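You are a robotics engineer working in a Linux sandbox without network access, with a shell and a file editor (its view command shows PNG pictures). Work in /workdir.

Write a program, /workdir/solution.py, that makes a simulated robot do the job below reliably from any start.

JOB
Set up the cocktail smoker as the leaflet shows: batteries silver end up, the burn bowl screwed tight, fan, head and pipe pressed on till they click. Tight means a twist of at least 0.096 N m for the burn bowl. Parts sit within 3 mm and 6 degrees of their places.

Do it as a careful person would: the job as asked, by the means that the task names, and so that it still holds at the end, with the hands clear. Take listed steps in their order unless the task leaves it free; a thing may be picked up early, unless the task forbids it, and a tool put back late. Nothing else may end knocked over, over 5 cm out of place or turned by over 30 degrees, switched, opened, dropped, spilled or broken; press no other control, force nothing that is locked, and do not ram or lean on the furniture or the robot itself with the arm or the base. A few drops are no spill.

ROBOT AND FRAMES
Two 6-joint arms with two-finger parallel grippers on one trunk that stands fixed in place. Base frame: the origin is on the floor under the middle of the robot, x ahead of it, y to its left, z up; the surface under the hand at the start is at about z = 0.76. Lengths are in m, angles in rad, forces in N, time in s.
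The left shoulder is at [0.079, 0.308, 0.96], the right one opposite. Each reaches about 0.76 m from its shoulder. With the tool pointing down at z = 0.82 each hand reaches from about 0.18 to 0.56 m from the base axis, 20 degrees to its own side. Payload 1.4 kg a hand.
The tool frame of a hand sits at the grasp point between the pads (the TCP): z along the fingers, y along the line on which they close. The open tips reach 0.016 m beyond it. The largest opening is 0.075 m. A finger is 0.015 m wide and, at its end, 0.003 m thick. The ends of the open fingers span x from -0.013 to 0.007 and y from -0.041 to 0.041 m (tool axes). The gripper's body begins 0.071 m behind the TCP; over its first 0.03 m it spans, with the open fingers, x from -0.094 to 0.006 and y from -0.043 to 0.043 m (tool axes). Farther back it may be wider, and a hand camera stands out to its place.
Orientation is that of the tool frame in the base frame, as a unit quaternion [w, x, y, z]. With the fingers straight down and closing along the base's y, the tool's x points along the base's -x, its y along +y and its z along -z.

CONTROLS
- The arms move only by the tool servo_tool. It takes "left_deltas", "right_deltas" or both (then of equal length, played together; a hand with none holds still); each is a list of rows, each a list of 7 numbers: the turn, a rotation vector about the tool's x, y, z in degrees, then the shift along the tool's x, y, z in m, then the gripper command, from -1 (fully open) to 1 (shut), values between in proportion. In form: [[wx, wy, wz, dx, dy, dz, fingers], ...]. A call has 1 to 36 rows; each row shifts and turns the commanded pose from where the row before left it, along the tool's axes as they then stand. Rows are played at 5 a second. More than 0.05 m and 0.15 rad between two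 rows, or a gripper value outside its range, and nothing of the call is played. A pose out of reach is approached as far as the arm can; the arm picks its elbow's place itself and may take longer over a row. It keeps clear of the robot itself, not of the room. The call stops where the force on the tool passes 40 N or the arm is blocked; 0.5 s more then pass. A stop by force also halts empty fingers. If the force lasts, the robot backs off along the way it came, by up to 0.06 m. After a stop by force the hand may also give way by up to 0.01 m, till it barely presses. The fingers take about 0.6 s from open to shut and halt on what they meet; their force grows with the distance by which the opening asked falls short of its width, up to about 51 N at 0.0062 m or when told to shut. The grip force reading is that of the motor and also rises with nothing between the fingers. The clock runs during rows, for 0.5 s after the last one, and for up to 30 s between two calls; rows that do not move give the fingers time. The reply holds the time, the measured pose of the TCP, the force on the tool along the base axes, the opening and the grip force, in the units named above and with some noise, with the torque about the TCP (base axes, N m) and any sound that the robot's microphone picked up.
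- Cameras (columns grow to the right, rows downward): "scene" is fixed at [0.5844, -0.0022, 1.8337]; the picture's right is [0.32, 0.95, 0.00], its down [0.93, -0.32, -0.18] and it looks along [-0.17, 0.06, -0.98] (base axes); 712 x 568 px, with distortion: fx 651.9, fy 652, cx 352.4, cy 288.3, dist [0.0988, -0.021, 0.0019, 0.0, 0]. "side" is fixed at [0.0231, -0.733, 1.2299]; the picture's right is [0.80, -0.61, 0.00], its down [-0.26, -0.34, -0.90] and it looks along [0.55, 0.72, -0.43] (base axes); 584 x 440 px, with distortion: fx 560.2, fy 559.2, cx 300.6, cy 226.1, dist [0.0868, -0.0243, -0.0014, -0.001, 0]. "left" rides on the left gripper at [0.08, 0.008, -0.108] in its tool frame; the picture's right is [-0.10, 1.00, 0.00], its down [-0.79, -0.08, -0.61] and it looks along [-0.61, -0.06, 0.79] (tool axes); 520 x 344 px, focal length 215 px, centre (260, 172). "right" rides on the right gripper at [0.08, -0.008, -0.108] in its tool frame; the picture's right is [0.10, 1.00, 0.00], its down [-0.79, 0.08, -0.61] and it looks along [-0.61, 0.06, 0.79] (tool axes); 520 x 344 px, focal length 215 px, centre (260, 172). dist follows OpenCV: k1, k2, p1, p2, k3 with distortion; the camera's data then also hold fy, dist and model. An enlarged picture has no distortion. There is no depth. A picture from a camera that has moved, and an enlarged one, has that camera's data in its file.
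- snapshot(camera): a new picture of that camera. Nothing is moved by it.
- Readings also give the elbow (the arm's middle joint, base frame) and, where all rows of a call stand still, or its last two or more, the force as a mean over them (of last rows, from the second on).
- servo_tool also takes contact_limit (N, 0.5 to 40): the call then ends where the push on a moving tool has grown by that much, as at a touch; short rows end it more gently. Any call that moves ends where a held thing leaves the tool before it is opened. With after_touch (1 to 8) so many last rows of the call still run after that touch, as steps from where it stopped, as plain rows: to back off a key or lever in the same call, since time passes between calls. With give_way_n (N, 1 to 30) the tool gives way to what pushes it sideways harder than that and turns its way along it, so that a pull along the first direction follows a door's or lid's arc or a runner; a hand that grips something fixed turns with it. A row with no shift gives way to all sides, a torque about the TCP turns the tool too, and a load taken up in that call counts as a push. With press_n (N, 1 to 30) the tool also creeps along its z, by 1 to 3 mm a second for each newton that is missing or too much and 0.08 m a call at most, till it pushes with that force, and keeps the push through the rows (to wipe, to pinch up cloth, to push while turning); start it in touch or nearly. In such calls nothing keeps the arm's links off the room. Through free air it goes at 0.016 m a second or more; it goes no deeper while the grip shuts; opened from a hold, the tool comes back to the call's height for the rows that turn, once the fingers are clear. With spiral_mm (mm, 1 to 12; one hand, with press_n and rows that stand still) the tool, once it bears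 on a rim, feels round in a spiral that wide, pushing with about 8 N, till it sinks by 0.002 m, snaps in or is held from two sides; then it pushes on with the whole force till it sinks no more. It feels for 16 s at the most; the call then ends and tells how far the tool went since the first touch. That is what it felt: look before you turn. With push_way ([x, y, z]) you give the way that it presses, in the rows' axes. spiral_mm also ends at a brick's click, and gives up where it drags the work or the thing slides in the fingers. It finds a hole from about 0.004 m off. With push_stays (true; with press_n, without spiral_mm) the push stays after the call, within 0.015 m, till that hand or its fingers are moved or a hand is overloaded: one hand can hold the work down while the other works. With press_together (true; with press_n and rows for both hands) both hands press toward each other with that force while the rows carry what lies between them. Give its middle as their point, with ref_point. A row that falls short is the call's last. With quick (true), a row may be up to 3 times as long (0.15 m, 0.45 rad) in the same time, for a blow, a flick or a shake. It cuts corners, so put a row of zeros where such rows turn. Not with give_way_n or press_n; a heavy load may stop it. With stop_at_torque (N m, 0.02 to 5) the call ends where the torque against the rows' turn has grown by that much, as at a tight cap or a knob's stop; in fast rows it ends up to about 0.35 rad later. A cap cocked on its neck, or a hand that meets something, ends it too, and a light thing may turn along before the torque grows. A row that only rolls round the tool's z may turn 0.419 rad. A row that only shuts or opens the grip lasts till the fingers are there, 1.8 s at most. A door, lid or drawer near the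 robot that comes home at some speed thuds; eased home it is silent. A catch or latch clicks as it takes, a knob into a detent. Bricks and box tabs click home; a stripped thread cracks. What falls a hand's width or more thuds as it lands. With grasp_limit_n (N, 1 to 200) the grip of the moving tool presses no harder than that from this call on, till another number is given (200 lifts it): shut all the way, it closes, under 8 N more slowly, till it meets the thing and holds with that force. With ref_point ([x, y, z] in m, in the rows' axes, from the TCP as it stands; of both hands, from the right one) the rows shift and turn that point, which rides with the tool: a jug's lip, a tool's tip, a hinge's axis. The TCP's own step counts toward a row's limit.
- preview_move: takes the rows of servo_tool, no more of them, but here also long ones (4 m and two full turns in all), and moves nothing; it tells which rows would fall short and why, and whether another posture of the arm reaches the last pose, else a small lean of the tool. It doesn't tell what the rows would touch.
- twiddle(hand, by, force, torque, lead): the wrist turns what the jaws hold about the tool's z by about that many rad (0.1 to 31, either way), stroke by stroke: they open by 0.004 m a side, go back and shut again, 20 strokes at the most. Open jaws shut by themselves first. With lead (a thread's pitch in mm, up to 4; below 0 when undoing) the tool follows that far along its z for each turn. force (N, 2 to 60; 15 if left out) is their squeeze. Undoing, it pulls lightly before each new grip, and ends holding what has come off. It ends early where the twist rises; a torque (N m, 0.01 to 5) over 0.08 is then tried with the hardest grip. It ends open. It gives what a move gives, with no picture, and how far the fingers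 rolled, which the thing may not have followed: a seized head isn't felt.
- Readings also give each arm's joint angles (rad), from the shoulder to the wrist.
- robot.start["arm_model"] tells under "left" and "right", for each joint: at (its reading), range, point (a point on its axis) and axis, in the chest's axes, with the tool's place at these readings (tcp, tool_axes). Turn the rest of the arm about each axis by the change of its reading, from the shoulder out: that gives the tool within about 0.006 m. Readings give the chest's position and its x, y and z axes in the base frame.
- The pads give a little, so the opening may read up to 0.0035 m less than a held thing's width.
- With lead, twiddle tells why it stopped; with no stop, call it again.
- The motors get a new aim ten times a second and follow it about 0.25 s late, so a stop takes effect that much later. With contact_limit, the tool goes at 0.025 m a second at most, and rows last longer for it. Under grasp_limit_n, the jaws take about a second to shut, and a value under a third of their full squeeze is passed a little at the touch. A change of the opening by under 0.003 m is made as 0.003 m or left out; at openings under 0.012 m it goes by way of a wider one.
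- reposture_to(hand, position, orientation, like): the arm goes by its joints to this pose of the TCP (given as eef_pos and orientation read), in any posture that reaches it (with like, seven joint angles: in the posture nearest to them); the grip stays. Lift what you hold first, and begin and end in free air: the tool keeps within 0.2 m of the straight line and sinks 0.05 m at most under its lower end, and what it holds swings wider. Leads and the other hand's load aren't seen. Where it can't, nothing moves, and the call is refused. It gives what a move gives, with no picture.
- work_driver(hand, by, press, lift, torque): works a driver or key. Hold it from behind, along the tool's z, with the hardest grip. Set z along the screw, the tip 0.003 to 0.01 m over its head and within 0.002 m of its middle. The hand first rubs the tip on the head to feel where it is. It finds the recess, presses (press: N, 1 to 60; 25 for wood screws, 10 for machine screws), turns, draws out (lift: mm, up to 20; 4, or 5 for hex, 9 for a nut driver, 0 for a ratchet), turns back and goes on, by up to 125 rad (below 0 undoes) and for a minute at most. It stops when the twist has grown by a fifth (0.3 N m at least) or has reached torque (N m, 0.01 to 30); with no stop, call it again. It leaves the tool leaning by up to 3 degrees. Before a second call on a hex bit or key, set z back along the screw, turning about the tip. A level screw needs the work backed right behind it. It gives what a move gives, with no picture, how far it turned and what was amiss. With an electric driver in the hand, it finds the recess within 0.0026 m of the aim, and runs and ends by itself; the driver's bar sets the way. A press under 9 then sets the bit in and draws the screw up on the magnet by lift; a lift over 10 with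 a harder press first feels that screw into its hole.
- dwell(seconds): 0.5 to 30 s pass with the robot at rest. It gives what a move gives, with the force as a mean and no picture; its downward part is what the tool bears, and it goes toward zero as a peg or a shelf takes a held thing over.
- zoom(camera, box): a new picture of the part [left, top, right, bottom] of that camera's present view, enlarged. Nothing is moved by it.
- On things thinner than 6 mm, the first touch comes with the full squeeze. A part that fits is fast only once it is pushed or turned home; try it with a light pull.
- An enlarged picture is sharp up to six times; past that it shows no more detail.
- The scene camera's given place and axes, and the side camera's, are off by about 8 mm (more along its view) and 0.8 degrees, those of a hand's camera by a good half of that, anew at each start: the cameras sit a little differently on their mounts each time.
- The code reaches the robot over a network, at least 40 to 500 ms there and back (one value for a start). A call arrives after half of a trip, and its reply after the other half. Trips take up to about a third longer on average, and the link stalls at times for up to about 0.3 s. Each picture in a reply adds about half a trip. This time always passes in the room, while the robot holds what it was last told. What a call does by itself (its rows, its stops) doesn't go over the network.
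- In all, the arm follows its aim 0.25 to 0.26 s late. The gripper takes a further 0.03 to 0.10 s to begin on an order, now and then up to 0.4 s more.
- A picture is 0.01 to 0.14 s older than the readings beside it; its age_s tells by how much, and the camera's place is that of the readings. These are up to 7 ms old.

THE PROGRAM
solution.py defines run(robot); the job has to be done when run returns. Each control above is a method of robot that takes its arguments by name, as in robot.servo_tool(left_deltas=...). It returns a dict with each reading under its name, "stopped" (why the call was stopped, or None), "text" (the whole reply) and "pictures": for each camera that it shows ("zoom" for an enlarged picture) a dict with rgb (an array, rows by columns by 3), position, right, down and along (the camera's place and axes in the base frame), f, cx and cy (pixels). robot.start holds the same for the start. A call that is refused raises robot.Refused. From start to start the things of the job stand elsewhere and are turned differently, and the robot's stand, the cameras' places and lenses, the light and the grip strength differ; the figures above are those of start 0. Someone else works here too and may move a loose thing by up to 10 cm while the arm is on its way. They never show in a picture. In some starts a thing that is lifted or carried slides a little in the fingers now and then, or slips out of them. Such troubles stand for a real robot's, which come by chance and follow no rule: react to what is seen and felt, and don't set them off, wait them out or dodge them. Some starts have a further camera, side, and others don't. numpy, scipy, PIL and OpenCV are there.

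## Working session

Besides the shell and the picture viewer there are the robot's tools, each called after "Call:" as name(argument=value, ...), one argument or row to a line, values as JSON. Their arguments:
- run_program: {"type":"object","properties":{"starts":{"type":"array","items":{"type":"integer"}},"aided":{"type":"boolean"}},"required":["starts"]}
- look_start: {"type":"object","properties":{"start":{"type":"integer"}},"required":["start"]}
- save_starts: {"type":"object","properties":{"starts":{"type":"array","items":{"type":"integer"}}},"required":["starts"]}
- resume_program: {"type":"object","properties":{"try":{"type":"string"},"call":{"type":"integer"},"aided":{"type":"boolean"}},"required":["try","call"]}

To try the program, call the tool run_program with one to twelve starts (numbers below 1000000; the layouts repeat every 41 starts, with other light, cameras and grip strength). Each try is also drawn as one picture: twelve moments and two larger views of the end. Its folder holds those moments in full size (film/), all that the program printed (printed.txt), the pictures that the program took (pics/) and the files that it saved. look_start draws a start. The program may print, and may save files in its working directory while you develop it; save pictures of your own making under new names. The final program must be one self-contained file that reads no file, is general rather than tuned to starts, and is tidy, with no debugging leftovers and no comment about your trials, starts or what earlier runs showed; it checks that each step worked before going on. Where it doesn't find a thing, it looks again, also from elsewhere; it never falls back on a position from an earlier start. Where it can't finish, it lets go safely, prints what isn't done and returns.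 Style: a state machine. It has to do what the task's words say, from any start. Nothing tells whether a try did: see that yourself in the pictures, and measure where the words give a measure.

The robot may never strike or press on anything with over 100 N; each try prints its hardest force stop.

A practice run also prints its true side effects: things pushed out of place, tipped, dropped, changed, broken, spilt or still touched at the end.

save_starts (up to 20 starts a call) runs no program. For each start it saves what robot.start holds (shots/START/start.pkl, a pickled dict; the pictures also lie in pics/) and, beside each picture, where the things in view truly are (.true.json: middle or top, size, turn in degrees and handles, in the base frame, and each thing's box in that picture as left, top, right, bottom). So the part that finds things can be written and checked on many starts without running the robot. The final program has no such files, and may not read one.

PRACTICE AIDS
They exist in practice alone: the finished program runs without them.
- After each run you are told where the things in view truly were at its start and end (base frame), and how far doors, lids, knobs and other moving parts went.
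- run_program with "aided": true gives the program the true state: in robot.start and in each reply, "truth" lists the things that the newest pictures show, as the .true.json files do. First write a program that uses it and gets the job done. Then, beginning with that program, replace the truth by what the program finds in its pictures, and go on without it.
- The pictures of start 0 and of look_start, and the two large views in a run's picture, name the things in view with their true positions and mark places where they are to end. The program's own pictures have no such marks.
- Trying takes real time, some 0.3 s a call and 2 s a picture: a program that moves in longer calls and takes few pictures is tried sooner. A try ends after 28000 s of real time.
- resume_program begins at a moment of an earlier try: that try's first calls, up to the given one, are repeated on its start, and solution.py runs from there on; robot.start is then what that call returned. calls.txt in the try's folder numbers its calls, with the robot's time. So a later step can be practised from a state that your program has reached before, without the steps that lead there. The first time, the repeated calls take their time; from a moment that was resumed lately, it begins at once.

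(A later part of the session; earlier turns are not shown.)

```bash
cd /workdir && ls runs/044_start21 && head -c 1500 runs/044_start21/calls.txt; echo; for s in 20 21 22 23 24 25 26 27 28 29; do echo "== $s"; grep -n -i -E "heard|snap|pop|thud|crack|torque|left the tool|stopped" runs/044_start$s/calls.txt | cut -c1-200 | head -30; done
```

```text
calls.txt
film
film.png
pics
printed.txt
solution.py
1 3.1 s servo_tool
2 7.1 s servo_tool
3 7.3 s zoom
4 7.6 s zoom
5 7.9 s zoom
6 8.2 s zoom
7 8.5 s zoom
8 8.8 s zoom
9 9.2 s zoom
10 9.5 s zoom
11 9.8 s zoom
12 29.4 s servo_tool
13 29.6 s snapshot
14 30.2 s zoom
15 30.5 s zoom
16 30.9 s zoom
17 33.4 s servo_tool
18 33.6 s snapshot
19 34.4 s zoom
20 34.6 s zoom
21 35.0 s zoom
22 38.8 s servo_tool
23 39.1 s snapshot
24 39.6 s zoom
25 39.9 s zoom
26 40.4 s zoom
27 43.4 s servo_tool
28 43.6 s snapshot
29 44.0 s zoom
30 44.3 s zoom
31 44.7 s zoom
32 47.3 s servo_tool
33 47.5 s snapshot
34 47.9 s zoom
35 48.2 s zoom
36 48.6 s zoom
37 53.2 s servo_tool
38 57.8 s servo_tool
39 58.0 s snapshot
40 58.7 s zoom
41 59.0 s zoom
42 59.3 s zoom
43 62.4 s servo_tool
44 62.6 s snapshot
45 63.2 s zoom
46 63.5 s zoom
47 63.9 s zoom
48 67.8 s servo_tool
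49 68.0 s snapshot
50 68.5 s zoom
51 68.9 s zoom
52 69.2 s zoom
53 72.5 s servo_tool
54 72.8 s snapshot
55 73.3 s zoom
56 73.6 s zoom
57 74.0 s zoom
58 76.9 s servo_tool
59 77.1 s snapshot
60 77.5 s zoom
61 77.8 s zoom
62 78.1 s zoom
63 84.2 s servo_tool
64 84.5 s zoom
65 86.8 s zoom
66 87.1 s zoom
67 87.5 s zoom
68 87.8 s zoom
69 88.0 s zoom
70 88.3 s zoom
71 88.6 s zoom
72 88.9 s zoom
73 89.2 s zoom
74 103.9 s servo_tool
75 104.1 s zoom
76 104.4 s zoom
77 104.7 s zoom
78 105.0 s zoom
79 105.3 s zoom
80 105.6 s zoom
81 105.9 s zoom
82 106.4 s zoom
83 106.7 s zoom
84 136.1 s servo_tool
85 136.3 s zoom
86 136.5 s zoom
87 136.8 s zoom
88 137.2 s zoom
89 137.5 s zoom
90 137.7 s zoom
91 138.0 s zoom
9
== 20
13:13 27.6 s snapshot
18:18 30.9 s snapshot
23:23 35.2 s snapshot
28:28 38.7 s snapshot
33:33 41.7 s snapshot
39:39 51.0 s snapshot
44:44 54.4 s snapshot
49:49 59.1 s snapshot
54:54 62.7 s snapshot
59:59 66.1 s snapshot
96:96 139.2 s snapshot
99:99 139.7 s snapshot
107:107 145.6 s snapshot
113:113 149.1 s snapshot
126:126 165.7 s snapshot
130:130 166.3 s snapshot
145:145 191.7 s snapshot
148:148 192.1 s snapshot
160:160 209.0 s snapshot
170:170 223.7 s snapshot
187:187 248.3 s snapshot
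191:191 248.8 s snapshot
205:205 272.6 s snapshot
208:208 273.1 s snapshot
218:218 284.9 s snapshot
233:233 304.5 s snapshot
237:237 305.1 s snapshot
252:252 330.0 s snapshot
255:255 330.4 s snapshot
267:267 347.4 s snapshot
== 21
13:13 29.6 s snapshot
18:18 33.6 s snapshot
23:23 39.1 s snapshot
28:28 43.6 s snapshot
33:33 47.5 s snapshot
39:39 58.0 s snapshot
44:44 62.6 s snapshot
49:49 68.0 s snapshot
54:54 72.8 s snapshot
59:59 77.1 s snapshot
105:105 167.2 s snapshot
108:108 168.3 s snapshot
120:120 187.5 s snapshot
130:130 204.1 s snapshot
143:143 222.8 s snapshot
147:147 224.2 s snapshot
162:162 252.4 s snapshot
165:165 253.6 s snapshot
177:177 272.3 s snapshot
184:184 279.9 s snapshot
197:197 298.9 s snapshot
201:201 300.4 s snapshot
217:217 331.2 s snapshot
220:220 332.4 s snapshot
228:228 339.7 s snapshot
242:242 360.1 s snapshot
246:246 361.5 s snapshot
262:262 392.0 s snapshot
265:265 393.1 s snapshot
274:274 403.4 s snapshot
== 22
13:13 27.9 s snapshot
18:18 31.3 s snapshot
23:23 35.8 s snapshot
28:28 39.3 s snapshot
33:33 42.4 s snapshot
39:39 51.8 s snapshot
44:44 55.3 s snapshot
49:49 60.0 s snapshot
54:54 63.6 s snapshot
59:59 67.0 s snapshot
96:96 139.7 s snapshot
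99:99 140.2 s snapshot
108:108 148.9 s snapshot
121:121 166.0 s snapshot
125:125 166.7 s snapshot
139:139 190.2 s snapshot
142:142 190.7 s snapshot
151:151 199.2 s snapshot
157:157 202.8 s snapshot
170:170 219.5 s snapshot
174:174 220.1 s snapshot
188:188 244.9 s snapshot
191:191 245.4 s snapshot
203:203 262.6 s snapshot
211:211 271.9 s snapshot
225:225 289.7 s snapshot
229:229 290.3 s snapshot
246:246 320.9 s snapshot
249:249 321.4 s snapshot
260:260 335.9 s snapshot
== 23
13:13 27.4 s snapshot
18:18 30.6 s snapshot
23:23 35.3 s snapshot
28:28 38.7 s snapshot
33:33 41.7 s snapshot
39:39 50.9 s snapshot
44:44 54.1 s snapshot
49:49 58.5 s snapshot
54:54 62.0 s snapshot
59:59 65.1 s snapshot
106:106 146.8 s snapshot
109:109 147.3 s snapshot
117:117 152.9 s snapshot
122:122 156.2 s snapshot
126:126 156.8 s snapshot
138:138 171.1 s snapshot
142:142 171.7 s snapshot
156:156 193.7 s snapshot
159:159 194.2 s snapshot
170:170 208.5 s snapshot
179:179 220.3 s snapshot
192:192 236.6 s snapshot
196:196 237.2 s snapshot
210:210 261.4 s snapshot
213:213 261.8 s snapshot
224:224 275.9 s snapshot
230:230 279.5 s snapshot
242:242 293.3 s snapshot
246:246 293.9 s snapshot
286:286 349.2 s snapshot
== 24
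13:13 28.4 s snapshot
18:18 31.8 s snapshot
23:23 36.5 s snapshot
28:28 40.3 s snapshot
33:33 43.8 s snapshot
39:39 53.9 s snapshot
44:44 57.8 s snapshot
49:49 62.8 s snapshot
54:54 67.1 s snapshot
59:59 70.8 s snapshot
106:106 165.0 s snapshot
109:109 165.7 s snapshot
118:118 174.7 s snapshot
131:131 192.4 s snapshot
135:135 193.3 s snapshot
149:149 217.4 s snapshot
152:152 218.1 s snapshot
161:161 227.1 s snapshot
168:168 233.9 s snapshot
185:185 259.2 s snapshot
189:189 260.1 s snapshot
204:204 287.6 s snapshot
207:207 288.4 s snapshot
219:219 306.1 s snapshot
228:228 318.6 s snapshot
243:243 339.4 s snapshot
247:247 340.2 s snapshot
263:263 369.3 s snapshot
266:266 370.0 s snapshot
278:278 387.6 s snapshot
== 25
13:13 30.1 s snapshot
18:18 34.1 s snapshot
23:23 39.4 s snapshot
28:28 43.4 s snapshot
33:33 47.2 s snapshot
39:39 57.6 s snapshot
44:44 61.9 s snapshot
49:49 67.5 s snapshot
54:54 72.0 s snapshot
59:59 76.1 s snapshot
106:106 166.4 s snapshot
109:109 167.6 s snapshot
121:121 186.3 s snapshot
127:127 190.9 s snapshot
140:140 209.5 s snapshot
144:144 210.9 s snapshot
159:159 238.6 s snapshot
162:162 239.6 s snapshot
174:174 258.2 s snapshot
187:187 276.8 s snapshot
191:191 278.1 s snapshot
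207:207 312.9 s snapshot
210:210 313.8 s snapshot
218:218 321.2 s snapshot
227:227 334.5 s snapshot
239:239 349.7 s snapshot
243:243 351.0 s snapshot
258:258 378.6 s snapshot
261:261 379.6 s snapshot
270:270 389.7 s snapshot
== 26
13:13 28.4 s snapshot
18:18 31.8 s snapshot
23:23 36.3 s snapshot
28:28 40.0 s snapshot
33:33 43.2 s snapshot
39:39 52.7 s snapshot
44:44 56.1 s snapshot
49:49 60.9 s snapshot
54:54 64.7 s snapshot
59:59 68.2 s snapshot
95:95 147.7 s snapshot
98:98 148.2 s snapshot
107:107 156.9 s snapshot
120:120 173.7 s snapshot
124:124 174.5 s snapshot
138:138 196.8 s snapshot
141:141 197.3 s snapshot
151:151 208.8 s snapshot
161:161 223.7 s snapshot
169:169 233.0 s snapshot
182:182 249.8 s snapshot
186:186 250.6 s snapshot
201:201 278.6 s snapshot
204:204 279.2 s snapshot
212:212 285.3 s snapshot
227:227 305.1 s snapshot
231:231 305.9 s snapshot
246:246 331.3 s snapshot
249:249 331.8 s snapshot
261:261 349.1 s snapshot
== 27
13:13 27.8 s snapshot
18:18 30.8 s snapshot
23:23 35.1 s snapshot
28:28 38.5 s snapshot
33:33 41.4 s snapshot
39:39 50.6 s snapshot
44:44 54.1 s snapshot
49:49 58.7 s snapshot
54:54 62.3 s snapshot
59:59 65.4 s snapshot
105:105 152.6 s snapshot
108:108 153.0 s snapshot
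120:120 169.6 s snapshot
133:133 186.0 s snapshot
137:137 186.6 s snapshot
152:152 211.6 s snapshot
155:155 212.0 s snapshot
167:167 228.7 s snapshot
180:180 245.0 s snapshot
184:184 245.6 s snapshot
200:200 278.0 s snapshot
203:203 278.4 s snapshot
215:215 295.4 s snapshot
223:223 304.8 s snapshot
239:239 326.2 s snapshot
243:243 326.8 s snapshot
259:259 353.2 s snapshot
262:262 353.8 s snapshot
271:271 362.5 s snapshot
276:276 365.8 s snapshot
== 28
13:13 28.9 s snapshot
18:18 32.7 s snapshot
23:23 37.5 s snapshot
28:28 41.4 s snapshot
33:33 45.0 s snapshot
39:39 54.8 s snapshot
44:44 58.8 s snapshot
49:49 64.0 s snapshot
54:54 68.2 s snapshot
59:59 72.2 s snapshot
106:106 133.7 s snapshot
109:109 134.5 s snapshot
119:119 146.8 s snapshot
132:132 164.8 s snapshot
136:136 165.9 s snapshot
153:153 197.4 s snapshot
156:156 198.2 s snapshot
168:168 216.2 s snapshot
176:176 226.1 s snapshot
189:189 243.8 s snapshot
193:193 244.8 s snapshot
210:210 276.2 s snapshot
213:213 276.9 s snapshot
223:223 289.6 s snapshot
231:231 299.4 s snapshot
243:243 314.3 s snapshot
247:247 315.4 s snapshot
263:263 344.8 s snapshot
266:266 345.5 s snapshot
277:277 360.8 s snapshot
== 29
13:13 28.2 s snapshot
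18:18 31.5 s snapshot
23:23 35.9 s snapshot
28:28 39.3 s snapshot
33:33 42.4 s snapshot
39:39 52.2 s snapshot
44:44 55.6 s snapshot
49:49 60.4 s snapshot
54:54 64.1 s snapshot
59:59 67.6 s snapshot
106:106 145.2 s snapshot
109:109 145.7 s snapshot
121:121 162.7 s snapshot
128:128 169.0 s snapshot
141:141 185.5 s snapshot
145:145 186.1 s snapshot
160:160 212.0 s snapshot
163:163 212.4 s snapshot
171:171 218.2 s snapshot
177:177 221.8 s snapshot
186:186 233.7 s snapshot
202:202 256.6 s snapshot
206:206 257.2 s snapshot
222:222 286.5 s snapshot
225:225 286.9 s snapshot
234:234 295.5 s snapshot
240:240 299.2 s snapshot
253:253 315.1 s snapshot
257:257 315.7 s snapshot
287:287 362.3 s snapshot
```

View /workdir/runs/044_start29/film.png

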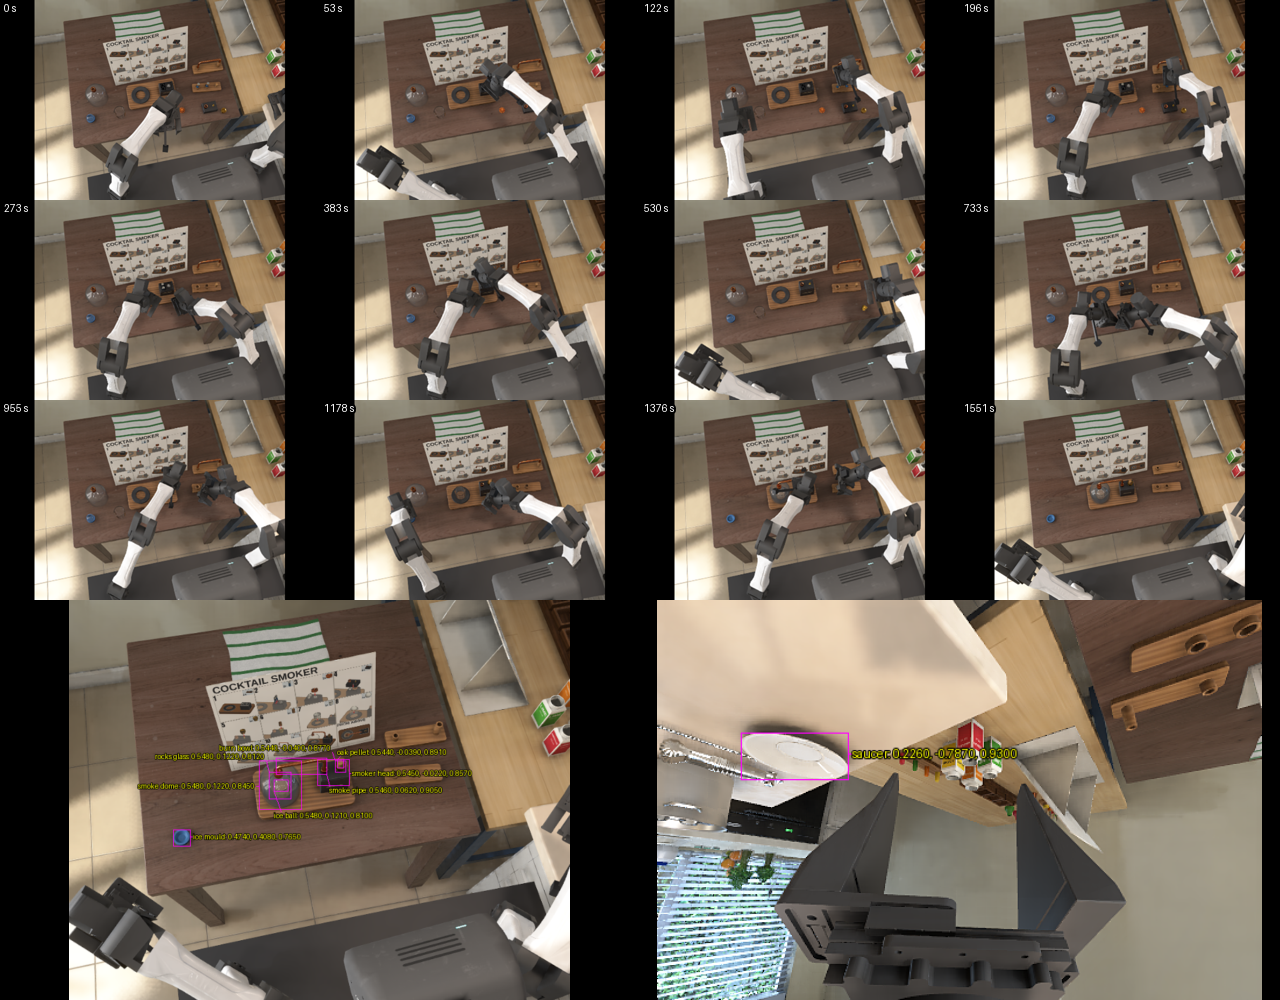

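```bash
cd /workdir && cat exp/dev.py; ls runs/044_start29/pics | wc -l; ls runs/044_start29/pics | tail -8
```

```text
import pickle, time, traceback
np.set_printoptions(precision=2, suppress=True, linewidth=200)
LOG = open('log.txt', 'w')
def say(*a,**k):
    print(*a, file=LOG, flush=True,**k)
NAMES={'oak pellet':'pellet','rocks glass':'glass','ice ball':'ice','smoke dome':'dome','fan wheel':'fan','smoker head':'head','burn bowl':'bowl','smoke pipe':'pipe','ice mould':'mould','smoker board':'board'}
def true_poses(truth):
    out={};nb=0
    for t in truth or []:
        n=NAMES.get(t['name'])
        if t['name']=='battery': n=('first battery','second battery')[nb];nb+=1
        if n is None or 'centre' not in t: continue
        out[n]=pose(rz(np.radians(t['yaw'])),[*t['centre'][:2],t['foot_top_z'][0]])
    return out
def fmt(x): return '[%.1f %.1f %.1f deg | %.1f %.1f %.1f mm]'%(*np.degrees(x[:3]),*(x[3:]*1e3))
def spy(cls,name,after):
    f=getattr(cls,name)
    def g(*a,**k):
        r=f(*a,**k);after(r,*a,**k);return r
    setattr(cls,name,g)
spy(Sight,'fit_board',lambda r,s,arm,reach:(r.support<.6 or VERBOSE or reach>.1) and say('  board',arm.hand,reach,'%.2f'%r.support,r.count,fmt(untwist(inv(s.room.places['board'])@r.pose)),'sd',np.sqrt(np.diag(r.cov)[3:])*1e3))
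spy(Sight,'fit_fingers',lambda r,s,arm,v:say('  fingers',arm.hand,'%.2f'%r.support,r.count,fmt(untwist(arm.given_mount@r.pose)),'sd',fmt(np.sqrt(np.diag(r.cov)))))
VIEWS=[]
def keep(tag,views,**k):
    VIEWS.append(dict(tag=tag,views=[dict(rgb=np.uint8(v.rgb.clip(0,255)),f=v.f,cx=v.centre[0]+.5,cy=v.centre[1]+.5,camera=v.camera.copy(),blockers=[(next((n for n,x in SHAPES.items() if x is s),None) or round(2*s.bulk[0][:,1].min()),T) for s,T in v.blockers]) for v in views],**k))
def save(): pickle.dump(VIEWS,open('views.pkl','wb'))
VERBOSE=0
J=None
def on_locate(r,s,views,name,T,*a):
    T=T[0]
    keep(name+' '+STATE,views,fits=[(name,r.pose)])
    say('  locate',name,'%.2f'%r.support,r.count,'moved',fmt(untwist(inv(T)@r.pose)),*(('goal',fmt(untwist(inv(J.goal)@r.pose))) if STATE not in('approach','hand_over') else ()),len(views))
spy(Sight,'locate',on_locate)
def on_play(r,a,aims,**k):
    R=a.link.readings
    known=('stops so far','t:','left_','right_','left joints allow','right joints allow','chest','truth')
    extra=[l for l in R['text'].splitlines() if not l.startswith(known)]
    if extra or not r: say('   !!',a.hand,R['stopped'],extra)
    if J and J.todo and J.part.base in J.places:
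        print(a.link.robot.calls,STATE,a.hand,len(aims),'part',fmt(untwist(inv(J.goal)@a.tool@a.hold)) if a.load else '','lag',((np.array(aims[-1])+a.offsets-a.joints)*1e3).round(),'way',a.way.astype(int),'sag',(a.sag*1e3).round(),'F',a.read('force'),'M',a.read('moment'),'w %.1f'%a.width,file=TRACE,flush=True)
    if STATE in LOUD and J and a is J.arm:
        P=inv(J.goal)@a.tool@a.hold
        say('    play',fmt(untwist(P)),'F',np.array(R.get(a.hand+'_mean force',a.read('force'))),'M',a.read('moment'),'w %.1f'%a.width)
LOUD=('insert','press','screw');TRACE=open('log.txt'.replace('log','trace'),'w') if LOG.name!='/dev/null' else LOG
spy(Arm,'play',on_play)
spy(Arm,'settle',lambda r,a,T,point=np.zeros(3),within=0:say('  settle',r,(apply(a.tool,point)-apply(T,point))*1e3))
spy(Arm,'grip',lambda r,a,*x:say('  grip',x,'%.1f'%a.width,a.read('grip_force')))
def ht(T): return '-' if T is None else '(%.0f %.0f)'%(np.degrees(np.arctan2(T[1,2],T[0,2])),np.degrees(np.arccos(-T[2,2])))
def on_plan(p,*a): say('  plan',p.arm and (p.arm.hand,'%.1f'%p.cost,ht(p.pick),ht(p.put)),p.taker and ('relay',p.grip[:3,3]*1e3,ht(p.meeting@p.grip)))
spy(Planner,'best',on_plan)
spy(Sight,'spot',lambda r,s,view,shape,search,sh:say('  spot',search,'%.2f'%r.support,r.count,r.pose[:3,3]*1e3,'%.0f'%np.degrees(yaw_of(r.pose))))
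spy(Sight,'overview',lambda r,s,eye,n:(setattr(r,'blockers',list(s.room.bodies().values())),keep('overview '+eye.name,[r],fits=[],places=dict(s.room.places))))
spy(Sight,'register',lambda r,s,v:say('  register',r,fmt(untwist(inv(s.scene.mount)@v.camera))))
spy(Job,'set_board',lambda r,j,B:say('  set board',B[:3,3]*1e3,'%.1f'%np.degrees(yaw_of(B))))
def only(j):
    if ONLY:
        keepers=[n for n in PARTS if n in ONLY or n not in j.untouched]
        for n in list(PARTS):
            if n not in keepers: del PARTS[n]
        j.todo=[n for n in ONLY]
spy(Job,'calibrate',lambda r,j:only(j))
STATE=''
def wrap_state(n):
    f=getattr(Job,n)
    def g(j):
        global STATE,J
        STATE,J=n,j
        if n in CKPT: checkpoint(j,n)
        if time.time()-T0>5000 and n=='find': raise RuntimeError('too long')
        if n!='choose': say('==',n,j.todo[:1],'t',j.link.readings['t'],'real %.0f'%(time.time()-T0),'call',j.link.robot.calls)
        return f(j)
    setattr(Job,n,g)
for st in State:
    if hasattr(Job,st.name.lower()): wrap_state(st.name.lower())
T0=time.time()
_run=run
CKPT=('approach','press','carry','hand_over','find','poke','lost','finish','check','put_down')
RESUME=None;ONLY=None
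class Proxy:
    def __init__(s,robot): s.robot,s.start,s.calls,s.Refused=robot,robot.start,0,robot.Refused
    def __getattr__(s,n):
        def f(**k):
            s.calls+=1
            return getattr(s.robot,n)(**k)
        return f
def plain(x,j):
    if isinstance(x,Counter): return ('@cnt',{k.name:v for k,v in x.items()})
    if isinstance(x,Arm): return ('@arm',x.hand)
    if isinstance(x,tuple) and hasattr(x,'_fields'): return ('@nt',type(x).__name__,[plain(v,j) for v in x])
    return x
def unplain(x,j):
    if isinstance(x,tuple) and len(x) and isinstance(x[0],str):
        if x[0]=='@cnt': return Counter({State[k]:v for k,v in x[1].items()})
        if x[0]=='@arm': return j.arms[x[1]]
        if x[0]=='@nt': return globals()[x[1]](*[unplain(v,j) for v in x[2]])
    return x
def checkpoint(j,n):
    start={k:v for k,v in j.link.robot.start.items() if k!='pictures'}
    start['pictures']={c:{k:(v.shape if k=='rgb' else v) for k,v in p.items()} for c,p in j.link.robot.start['pictures'].items()}
    pickle.dump(dict(state=n,heard=j.link.heard,calls=j.link.robot.calls,start=start,readings={k:v for k,v in j.link.readings.items() if k!='pictures'},
      arms={h:{k:v for k,v in a.__dict__.items() if k!='link'} for h,a in j.arms.items()},places=j.places,scene=j.sight.scene.mount,
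      job={k:plain(v,j) for k,v in j.__dict__.items() if k not in('link','arms','room','sight','places')}),open('ck_%d.pkl'%j.link.robot.calls,'wb'))
def resumed(robot):
    import base64,zlib
    c=pickle.loads(zlib.decompress(base64.b64decode(RESUME)))
    for p in c['start']['pictures'].values(): p['rgb']=np.zeros(p['rgb'],np.uint8)
    robot.start,robot.calls=c['start'],c['calls']
    j=Job(robot);j.link.readings=c['readings']
    for h,a in j.arms.items(): a.__dict__.update(c['arms'][h])
    j.places.update(c['places']);j.sight.scene.mount=c['scene']
    if 'head' not in c['job']['todo'] and 'head' not in c['job']['untouched']: j.sight.landmark=HEADED_BOARD
    for a in j.arms.values(): a.bare=getattr(a,'bare',a.sag);a.aimed=c['arms'][a.hand].get('aimed',ik(a.hand,a.command))
    j.__dict__.update({k:unplain(v,j) for k,v in c['job'].items() if k!='clicked'});j.link.heard=c.get('heard','')
    return j,State[c['state'].upper()]
def main(robot):
    if RESUME:
        j,state=resumed(robot)
        only(j)
        for n in list(PARTS):
            if n not in j.todo and n in j.untouched: del PARTS[n]
        j.visits[state]-=1;j.run(state)
    else:
        j=Job(robot)
        j.run()
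def run(robot):
    try: main(Proxy(robot))
    except Exception: say(traceback.format_exc());raise
    finally:
        save()
        if J and 'board' in J.places: say('end',*(n+fmt(untwist(inv(J.places['board'])@T)) for n,T in J.places.items() if n in PARTS and n not in J.todo),'board',J.places.get('board',np.eye(4))[:3,3]*1e3,sep='\n  ')
1340
990_right.json
990_right.png
991_zoom.json
991_zoom.png
992_zoom.json
992_zoom.png
993_zoom.json
993_zoom.png
```

```bash
cd /workdir && cat > tools/seq.py <<'E'
import sys,re
for r in sys.argv[1:]:
    L=[l.split() for l in open(f'runs/{r}/calls.txt')]
    s=''.join({'servo_tool':'m','zoom':'z','snapshot':'S'}.get(l[3],'?') for l in L)
    out=[]
    for m in re.finditer(r'z{9}',s): out.append(f"ov@{m.start()+1}(t{L[m.start()][1]})")
    print(r,len(s),' '.join(out))
    print('   ',re.sub(r'(m|z)\1{2,}',lambda m:f"{m[1]}{len(m[0])}",s))
E
python tools/seq.py 044_start2{0,1,2,3,4,5,6,7,8,9}
```

```text
044_start20 684 ov@3(t7.2) ov@64(t72.1) ov@75(t88.8)
    mmz9mSz3mSz3mSz3mSz3mSz3mmSz3mSz3mSz3mSz3mSz3mz10mz9mzmzm8SzzSz4mmzSz3mzSz3m9Sz3Sz3mzmzm7SzzSz4m6zSz3m5zSz3m13Sz3Sz3mzmzm6SzzSz4m4zSz3m11Sz3Sz3mzzmzm6SzzSz4m6zSz3mzSz3m12Sz3Sz3m11Sz3Sz3mzmzm6SzzSz4m4zSz3mzSz3mmSz3Sz3m58Sz3Sz3mzmzm8SzzSz4m3zSz3m3zSz3m8Sz3Sz3mzmzm8Sz3Sz3m6Sz4mSz4m4Sz3Sz3mzmzm6Sz3Sz3m3Sz4m3Sz4m5Sz3Sz3mzmzm6Sz3Sz3m5Sz4mmSz4m4Sz3Sz3mzzmzm9zmzm8Sz3Sz3m4Sz4m13Sz3Sz3mm
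044_start21 735 ov@3(t7.3) ov@64(t84.5) ov@75(t104.1) ov@85(t136.3) ov@503(t813.3) ov@513(t819.3) ov@655(t1017.9)
    mmz9mSz3mSz3mSz3mSz3mSz3mmSz3mSz3mSz3mSz3mSz3mz10mz9mz9mzmzm7SzzSz4m6zSz3m5zSz3m9Sz3Sz3mzmzm7SzzSz4m6zSz3mmzSz3m9Sz3Sz3mzmzm8SzzSz4mmzSz3m10Sz3Sz3mzzmzm7SzzSz4m3zSz3mSz3Sz3m11Sz3Sz3m12Sz3Sz3mzmzm6SzzSz4m6zSz3mmzSz3mmSz3Sz3m58Sz3Sz3mzmzm7SzzSz4m3zSz3m5zSz3m3zSz3m8Sz3Sz3mzmmz9mz9mzmzm8Sz3Sz3m3Sz4m4Sz3Sz3mzmzm6Sz3Sz3m3Sz4m5Sz3Sz3mzmzm6Sz3Sz3m5Sz4m4Sz4m4Sz3Sz3mzzmmz9mzzmzm7zmzm8Sz3Sz3m3Sz4m4Sz4m14Sz3Sz3mm
044_start22 750 ov@3(t7.1) ov@64(t73.3) ov@75(t89.1)
    mmz9mSz3mSz3mSz3mSz3mSz3mmSz3mSz3mSz3mSz3mSz3mz10mz9mzmzm8SzzSz4m3zSz3m9Sz3Sz3mzmzm6SzzSz4m3zSz3mzSz3m9Sz3Sz3mzmzm6SzzSz4m6zSz3m3zSz3m10Sz3Sz3mzzmzm8SzzSz4m5zSz3mzSz3m12Sz3Sz3m13Sz3Sz3mzmzm7SzzSz4m6zSz3m3zSz3mzSz3mmSz3Sz3m67Sz3Sz3mzmzm8SzzSz4m3zSz3mzSz3m8Sz3Sz3mzmzm8Sz3Sz3m5Sz4m4Sz4m6Sz4m4Sz3Sz3mzmzm6Sz3Sz3m3Sz4m4Sz4m5Sz3Sz3mzmzm8Sz3Sz3m6Sz4m5Sz4m4Sz4m4Sz3Sz3mzzmzm10zmzm10Sz3Sz3m6Sz4m4Sz4mSz3Sz3m14Sz3Sz3mm
044_start23 747 ov@3(t6.9) ov@64(t70.7) ov@75(t86.5) ov@85(t117.4) ov@255(t309.1) ov@265(t313.9)
    mmz9mSz3mSz3mSz3mSz3mSz3mmSz3mSz3mSz3mSz3mSz3mz10mz9mz9mzmzm8SzzSz4mmzSz3mSz3Sz3m8Sz3Sz3mzmzm6SzzSz4m5zSz3m4zSz3m9Sz3Sz3mzmzm6SzzSz4m5zSz3mzSz3m8Sz3Sz3mzzmmz9mz9mzzmzm7SzzSz4m6zSz3mmzSz3mSz3Sz3m9Sz3Sz3mzmzm6SzzSz4m4zSz3mzSz3m3zSz3mmSz3Sz3m56Sz3Sz3mzmzm7SzzSz4m5zSz3mmzSz3m8Sz3Sz3mzmzm8Sz3Sz3m6Sz4m3Sz4m4Sz3Sz3mzmzm7Sz3Sz3mmSz4m5Sz3Sz3mzmzm6Sz3Sz3m3Sz4m5zzm4Sz4m5Sz4m4Sz3Sz3mzzmzm9zmzm10Sz3Sz3m3Sz4mSz3Sz3mSz4m3Sz4m13Sz3Sz3mm
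044_start24 701 ov@3(t6.8) ov@64(t77.4) ov@75(t95.7) ov@85(t127.6)
    mmz9mSz3mSz3mSz3mSz3mSz3mmSz3mSz3mSz3mSz3mSz3mz10mz9mz9mzmzm8SzzSz4m3zSz3m9Sz3Sz3mzmzm6SzzSz4m3zSz3mmzSz3m13Sz3Sz3mzmzm7SzzSz4m6zSz3m4zSz3m11Sz3Sz3mzzmzm7SzzSz4m6zSz3mSz3Sz3m11Sz3Sz3m12Sz3Sz3mzmzm8SzzSz4m6zSz3m4zSz3mmSz3Sz3m57Sz3Sz3mzmzm8SzzSz4m3zSz3mmzSz3m8Sz3Sz3mzmzm8Sz3Sz3m5Sz4m4Sz3Sz3mzmzm6Sz3Sz3m3Sz4m5Sz3Sz3mzmzm7Sz3Sz3m4Sz3Sz3m4Sz4m4Sz3Sz3mzzmzm8zmzm8Sz3Sz3m3Sz3Sz3mmSz4m13Sz3Sz3mm
044_start25 726 ov@3(t7.0) ov@64(t83.2) ov@75(t101.7) ov@85(t133.7)
    mmz9mSz3mSz3mSz3mSz3mSz3mmSz3mSz3mSz3mSz3mSz3mz10mz9mz9mzmzm8SzzSz4m6zSz3mzSz3m9Sz3Sz3mzmzm7SzzSz4m6zSz3m9Sz3Sz3mmzmzm7SzzSz4mmzSz3m4zSz3m8Sz3Sz3mzzmzm6SzzSz4m3zSz3m5zSz3m12Sz3Sz3m13Sz3Sz3mzmzm7SzzSz4m4zSz3mzSz3mmSz3Sz3m71Sz3Sz3mzmzm8SzzSz4m6zSz3mzSz3m8Sz3Sz3mzmzm8Sz3Sz3m6Sz4mmSz4m4Sz3Sz3mzmzm6Sz3Sz3m4Sz4m5Sz4mmSz4m5Sz3Sz3mzmzm6Sz3Sz3m4Sz4m4Sz3Sz3mzzmzm11zmzm9Sz3Sz3m5Sz4m5Sz4mSz4m8Sz3Sz3mm
044_start26 665 ov@3(t6.7) ov@64(t74.7) ov@75(t92.3)
    mmz9mSz3mSz3mSz3mSz3mSz3mmSz3mSz3mSz3mSz3mSz3mz10mz9mzmzm7SzzSz4m3zSz3m9Sz3Sz3mzmzm6SzzSz4m4zSz3m5zSz3m3zSz3m9Sz3Sz3mzmzm7SzzSz4mmzSz3m11Sz3Sz3mzzmzm6SzzSz4m6zSz3m4zSz3m9Sz3Sz3mzmzm6SzzSz4m5zSz3mmSz3Sz3m56Sz3Sz3mzmzm8SzzSz4m4zSz3m5zSz3m8Sz3Sz3mzmzm8Sz3Sz3m4Sz4mmSz4m4Sz3Sz3mzmzm6Sz3Sz3m3Sz4mmSz4m5Sz3Sz3mzmzm7Sz3Sz3m3Sz4m5Sz4m4Sz3Sz3mzzmzm9zmzm10Sz3Sz3m5Sz4mSz3Sz3m11Sz3Sz3mm
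044_start27 744 ov@3(t6.9) ov@64(t71.2) ov@75(t87.9) ov@85(t119.5) ov@329(t429.1) ov@339(t433.5)
    mmz9mSz3mSz3mSz3mSz3mSz3mmSz3mSz3mSz3mSz3mSz3mz10mz9mz9mzmzm7SzzSz4m6zSz3m9Sz3Sz3mzmzm7SzzSz4m6zSz3m9Sz3Sz3mmzmzm7SzzSz4m6zSz3m3zSz3m12Sz3Sz3mzzmzm7SzzSz4m3zSz3mSz3Sz3m11Sz3Sz3m14Sz3Sz3mzmmz9mz9mzmzm7SzzSz4m3zSz3m4zSz3mmSz3Sz3m66Sz3Sz3mzmzm7SzzSz4m4zSz3mmzSz3mzSz3m8Sz3Sz3mzmzm8Sz3Sz3m4Sz4m5Sz4m4Sz3Sz3mzmzm6Sz3Sz3m4Sz4m5Sz3Sz3mzmzm6Sz3Sz3m3Sz4m5Sz4m4Sz4m4Sz3Sz3mzzmzm10zmzm8Sz3Sz3m3Sz4mSz4m14Sz3Sz3mm
044_start28 743 ov@3(t7.3) ov@64(t79.0) ov@75(t96.2) ov@85(t101.9) ov@495(t735.9) ov@505(t740.8)
    mmz9mSz3mSz3mSz3mSz3mSz3mmSz3mSz3mSz3mSz3mSz3mz10mz9mz9mzmzm8SzzSz4m4zSz3m9Sz3Sz3mzmzm9SzzSz4m6zSz3m3zSz3m9Sz3Sz3mzmzm9SzzSz4m4zSz3m3zSz3m8Sz3Sz3mzzmzm7SzzSz4m5zSz3mSz3Sz3m9Sz3Sz3mzmzm6SzzSz4m3zSz3m3zSz3mzSz3m3zSz3mmSz3Sz3m64Sz3Sz3mzmzm9SzzSz4m4zSz3mzSz3m8Sz3Sz3mzmzmmz9mz9mzmzm8Sz3Sz3m5Sz4mSz4m4Sz3Sz3mzmzm6Sz3Sz3m6Sz4mmSz4m5Sz3Sz3mzmzm6Sz3Sz3m6Sz4mmSz4m4Sz3Sz3mzzmzm9zmzm9Sz3Sz3m3Sz4m5Sz4mSz4mSz3Sz3m8Sz3Sz3mm
044_start29 1169 ov@3(t6.7) ov@64(t74.3) ov@75(t91.6) ov@85(t116.2) ov@266(t330.6) ov@367(t466.8) ov@377(t472.6) ov@387(t481.3) ov@397(t487.1) ov@407(t495.2) ov@417(t500.9) ov@427(t509.7) ov@437(t515.4) ov@447(t523.9) ov@457(t529.7) ov@467(t538.5) ov@477(t544.1) ov@487(t552.0) ov@497(t559.4) ov@508(t572.2) ov@518(t577.8) ov@528(t585.4) ov@538(t592.6) ov@549(t605.1) ov@559(t610.8) ov@569(t618.3) ov@579(t625.9) ov@589(t633.9)
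    mmz9mSz3mSz3mSz3mSz3mSz3mmSz3mSz3mSz3mSz3mSz3mz10mz9mz9mzmzm8SzzSz4m6zSz3mmzSz3m9Sz3Sz3mzmzm7SzzSz4mmzSz3mzSz3m4zSz3m12Sz3Sz3mzmzm8SzzSz4m3zSz3mzSz3m9Sz3Sz3mzzmmz9mzzmzm7SzzSz4m5zSz3m5zSz3m12Sz3Sz3m12Sz3Sz3mzmzm8z9mz9mz9mz9mz9mz9mz9mz9mz9mz9mz9mz9mz9mz9mmz9mz9mz9mz9mmz9mz9mz9mz9mz9mzzmzm8zmzm15zmzm11Sz3Sz3m6Sz4m5Sz4m3Sz4mmSz3Sz3m94Sz3Sz3mzmzm8SzzSz4m5zSz3m8Sz3Sz3mzmzm10Sz3Sz3m4Sz4m4Sz3Sz3mzmzm6Sz3Sz3m6Sz4m5Sz3Sz3mzmzm6Sz3Sz3m6Sz4mSz4m4Sz3Sz3mzzmzm9zmzm9Sz3Sz3m3Sz4m3Sz4mSz3Sz3m11Sz3Sz3m5Sz4m5Sz4m5Sz4m4Sz4m5Sz3Sz3mSz4m5Sz4m5Sz4m4Sz4m5Sz4m15Sz3Sz3mm
```

```bash
cd /workdir && cat tools/mont.py; P=runs/044_start29/pics; ls $P | grep png | sort -n | awk -F_ '$1>=350 && $1<=376 || $1>=596 && $1<=690' | tr '\n' ' '; python tools/mont.py tmp/a.png 4 400 $(ls $P | grep png | sort -n | awk -F_ -v p=$P '$1>=354 && $1<=360 || $1>=598 && $1<=662 {print p"/"$0}')
```

```text
import sys
from PIL import Image, ImageDraw
def mont(files,out,cols=2,w=None,label=True):
    ims=[Image.open(f).convert('RGB') if isinstance(f,str) else Image.fromarray(f) for f in files]
    if w: ims=[i.resize((w,int(i.height*w/i.width)),Image.LANCZOS) for i in ims]
    W=max(i.width for i in ims);H=max(i.height for i in ims)
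    rows=(len(ims)+cols-1)//cols
    M=Image.new('RGB',(W*cols,H*rows))
    for k,i in enumerate(ims):
        M.paste(i,((k%cols)*W,(k//cols)*H))
        if label and isinstance(files[k],str):
            ImageDraw.Draw(M).text(((k%cols)*W+3,(k//cols)*H+3),'/'.join(files[k].split('/')[-3::2]),fill=(255,255,0))
    M.save(out)
if __name__=='__main__':
    mont(sys.argv[4:],sys.argv[1],int(sys.argv[2]),int(sys.argv[3]) or None)
360_left.png 361_zoom.png 362_zoom.png 363_zoom.png 364_right.png 365_zoom.png 366_zoom.png 367_zoom.png 596_zoom.png 597_zoom.png 599_zoom.png 600_zoom.png 601_zoom.png 602_zoom.png 603_zoom.png 604_zoom.png 605_zoom.png 606_zoom.png 607_zoom.png 609_zoom.png 610_zoom.png 611_zoom.png 612_zoom.png 613_zoom.png 614_zoom.png 615_zoom.png 616_zoom.png 617_zoom.png 620_zoom.png 621_zoom.png 622_zoom.png 623_zoom.png 624_zoom.png 625_zoom.png 626_zoom.png 627_zoom.png 628_zoom.png 630_zoom.png 631_zoom.png 632_zoom.png 633_zoom.png 634_zoom.png 635_zoom.png 636_zoom.png 637_zoom.png 638_zoom.png 640_zoom.png 641_zoom.png 643_zoom.png 653_zoom.png 655_zoom.png 672_zoom.png 674_zoom.png 687_left.png 688_zoom.png 689_zoom.png 690_zoom.png 
```

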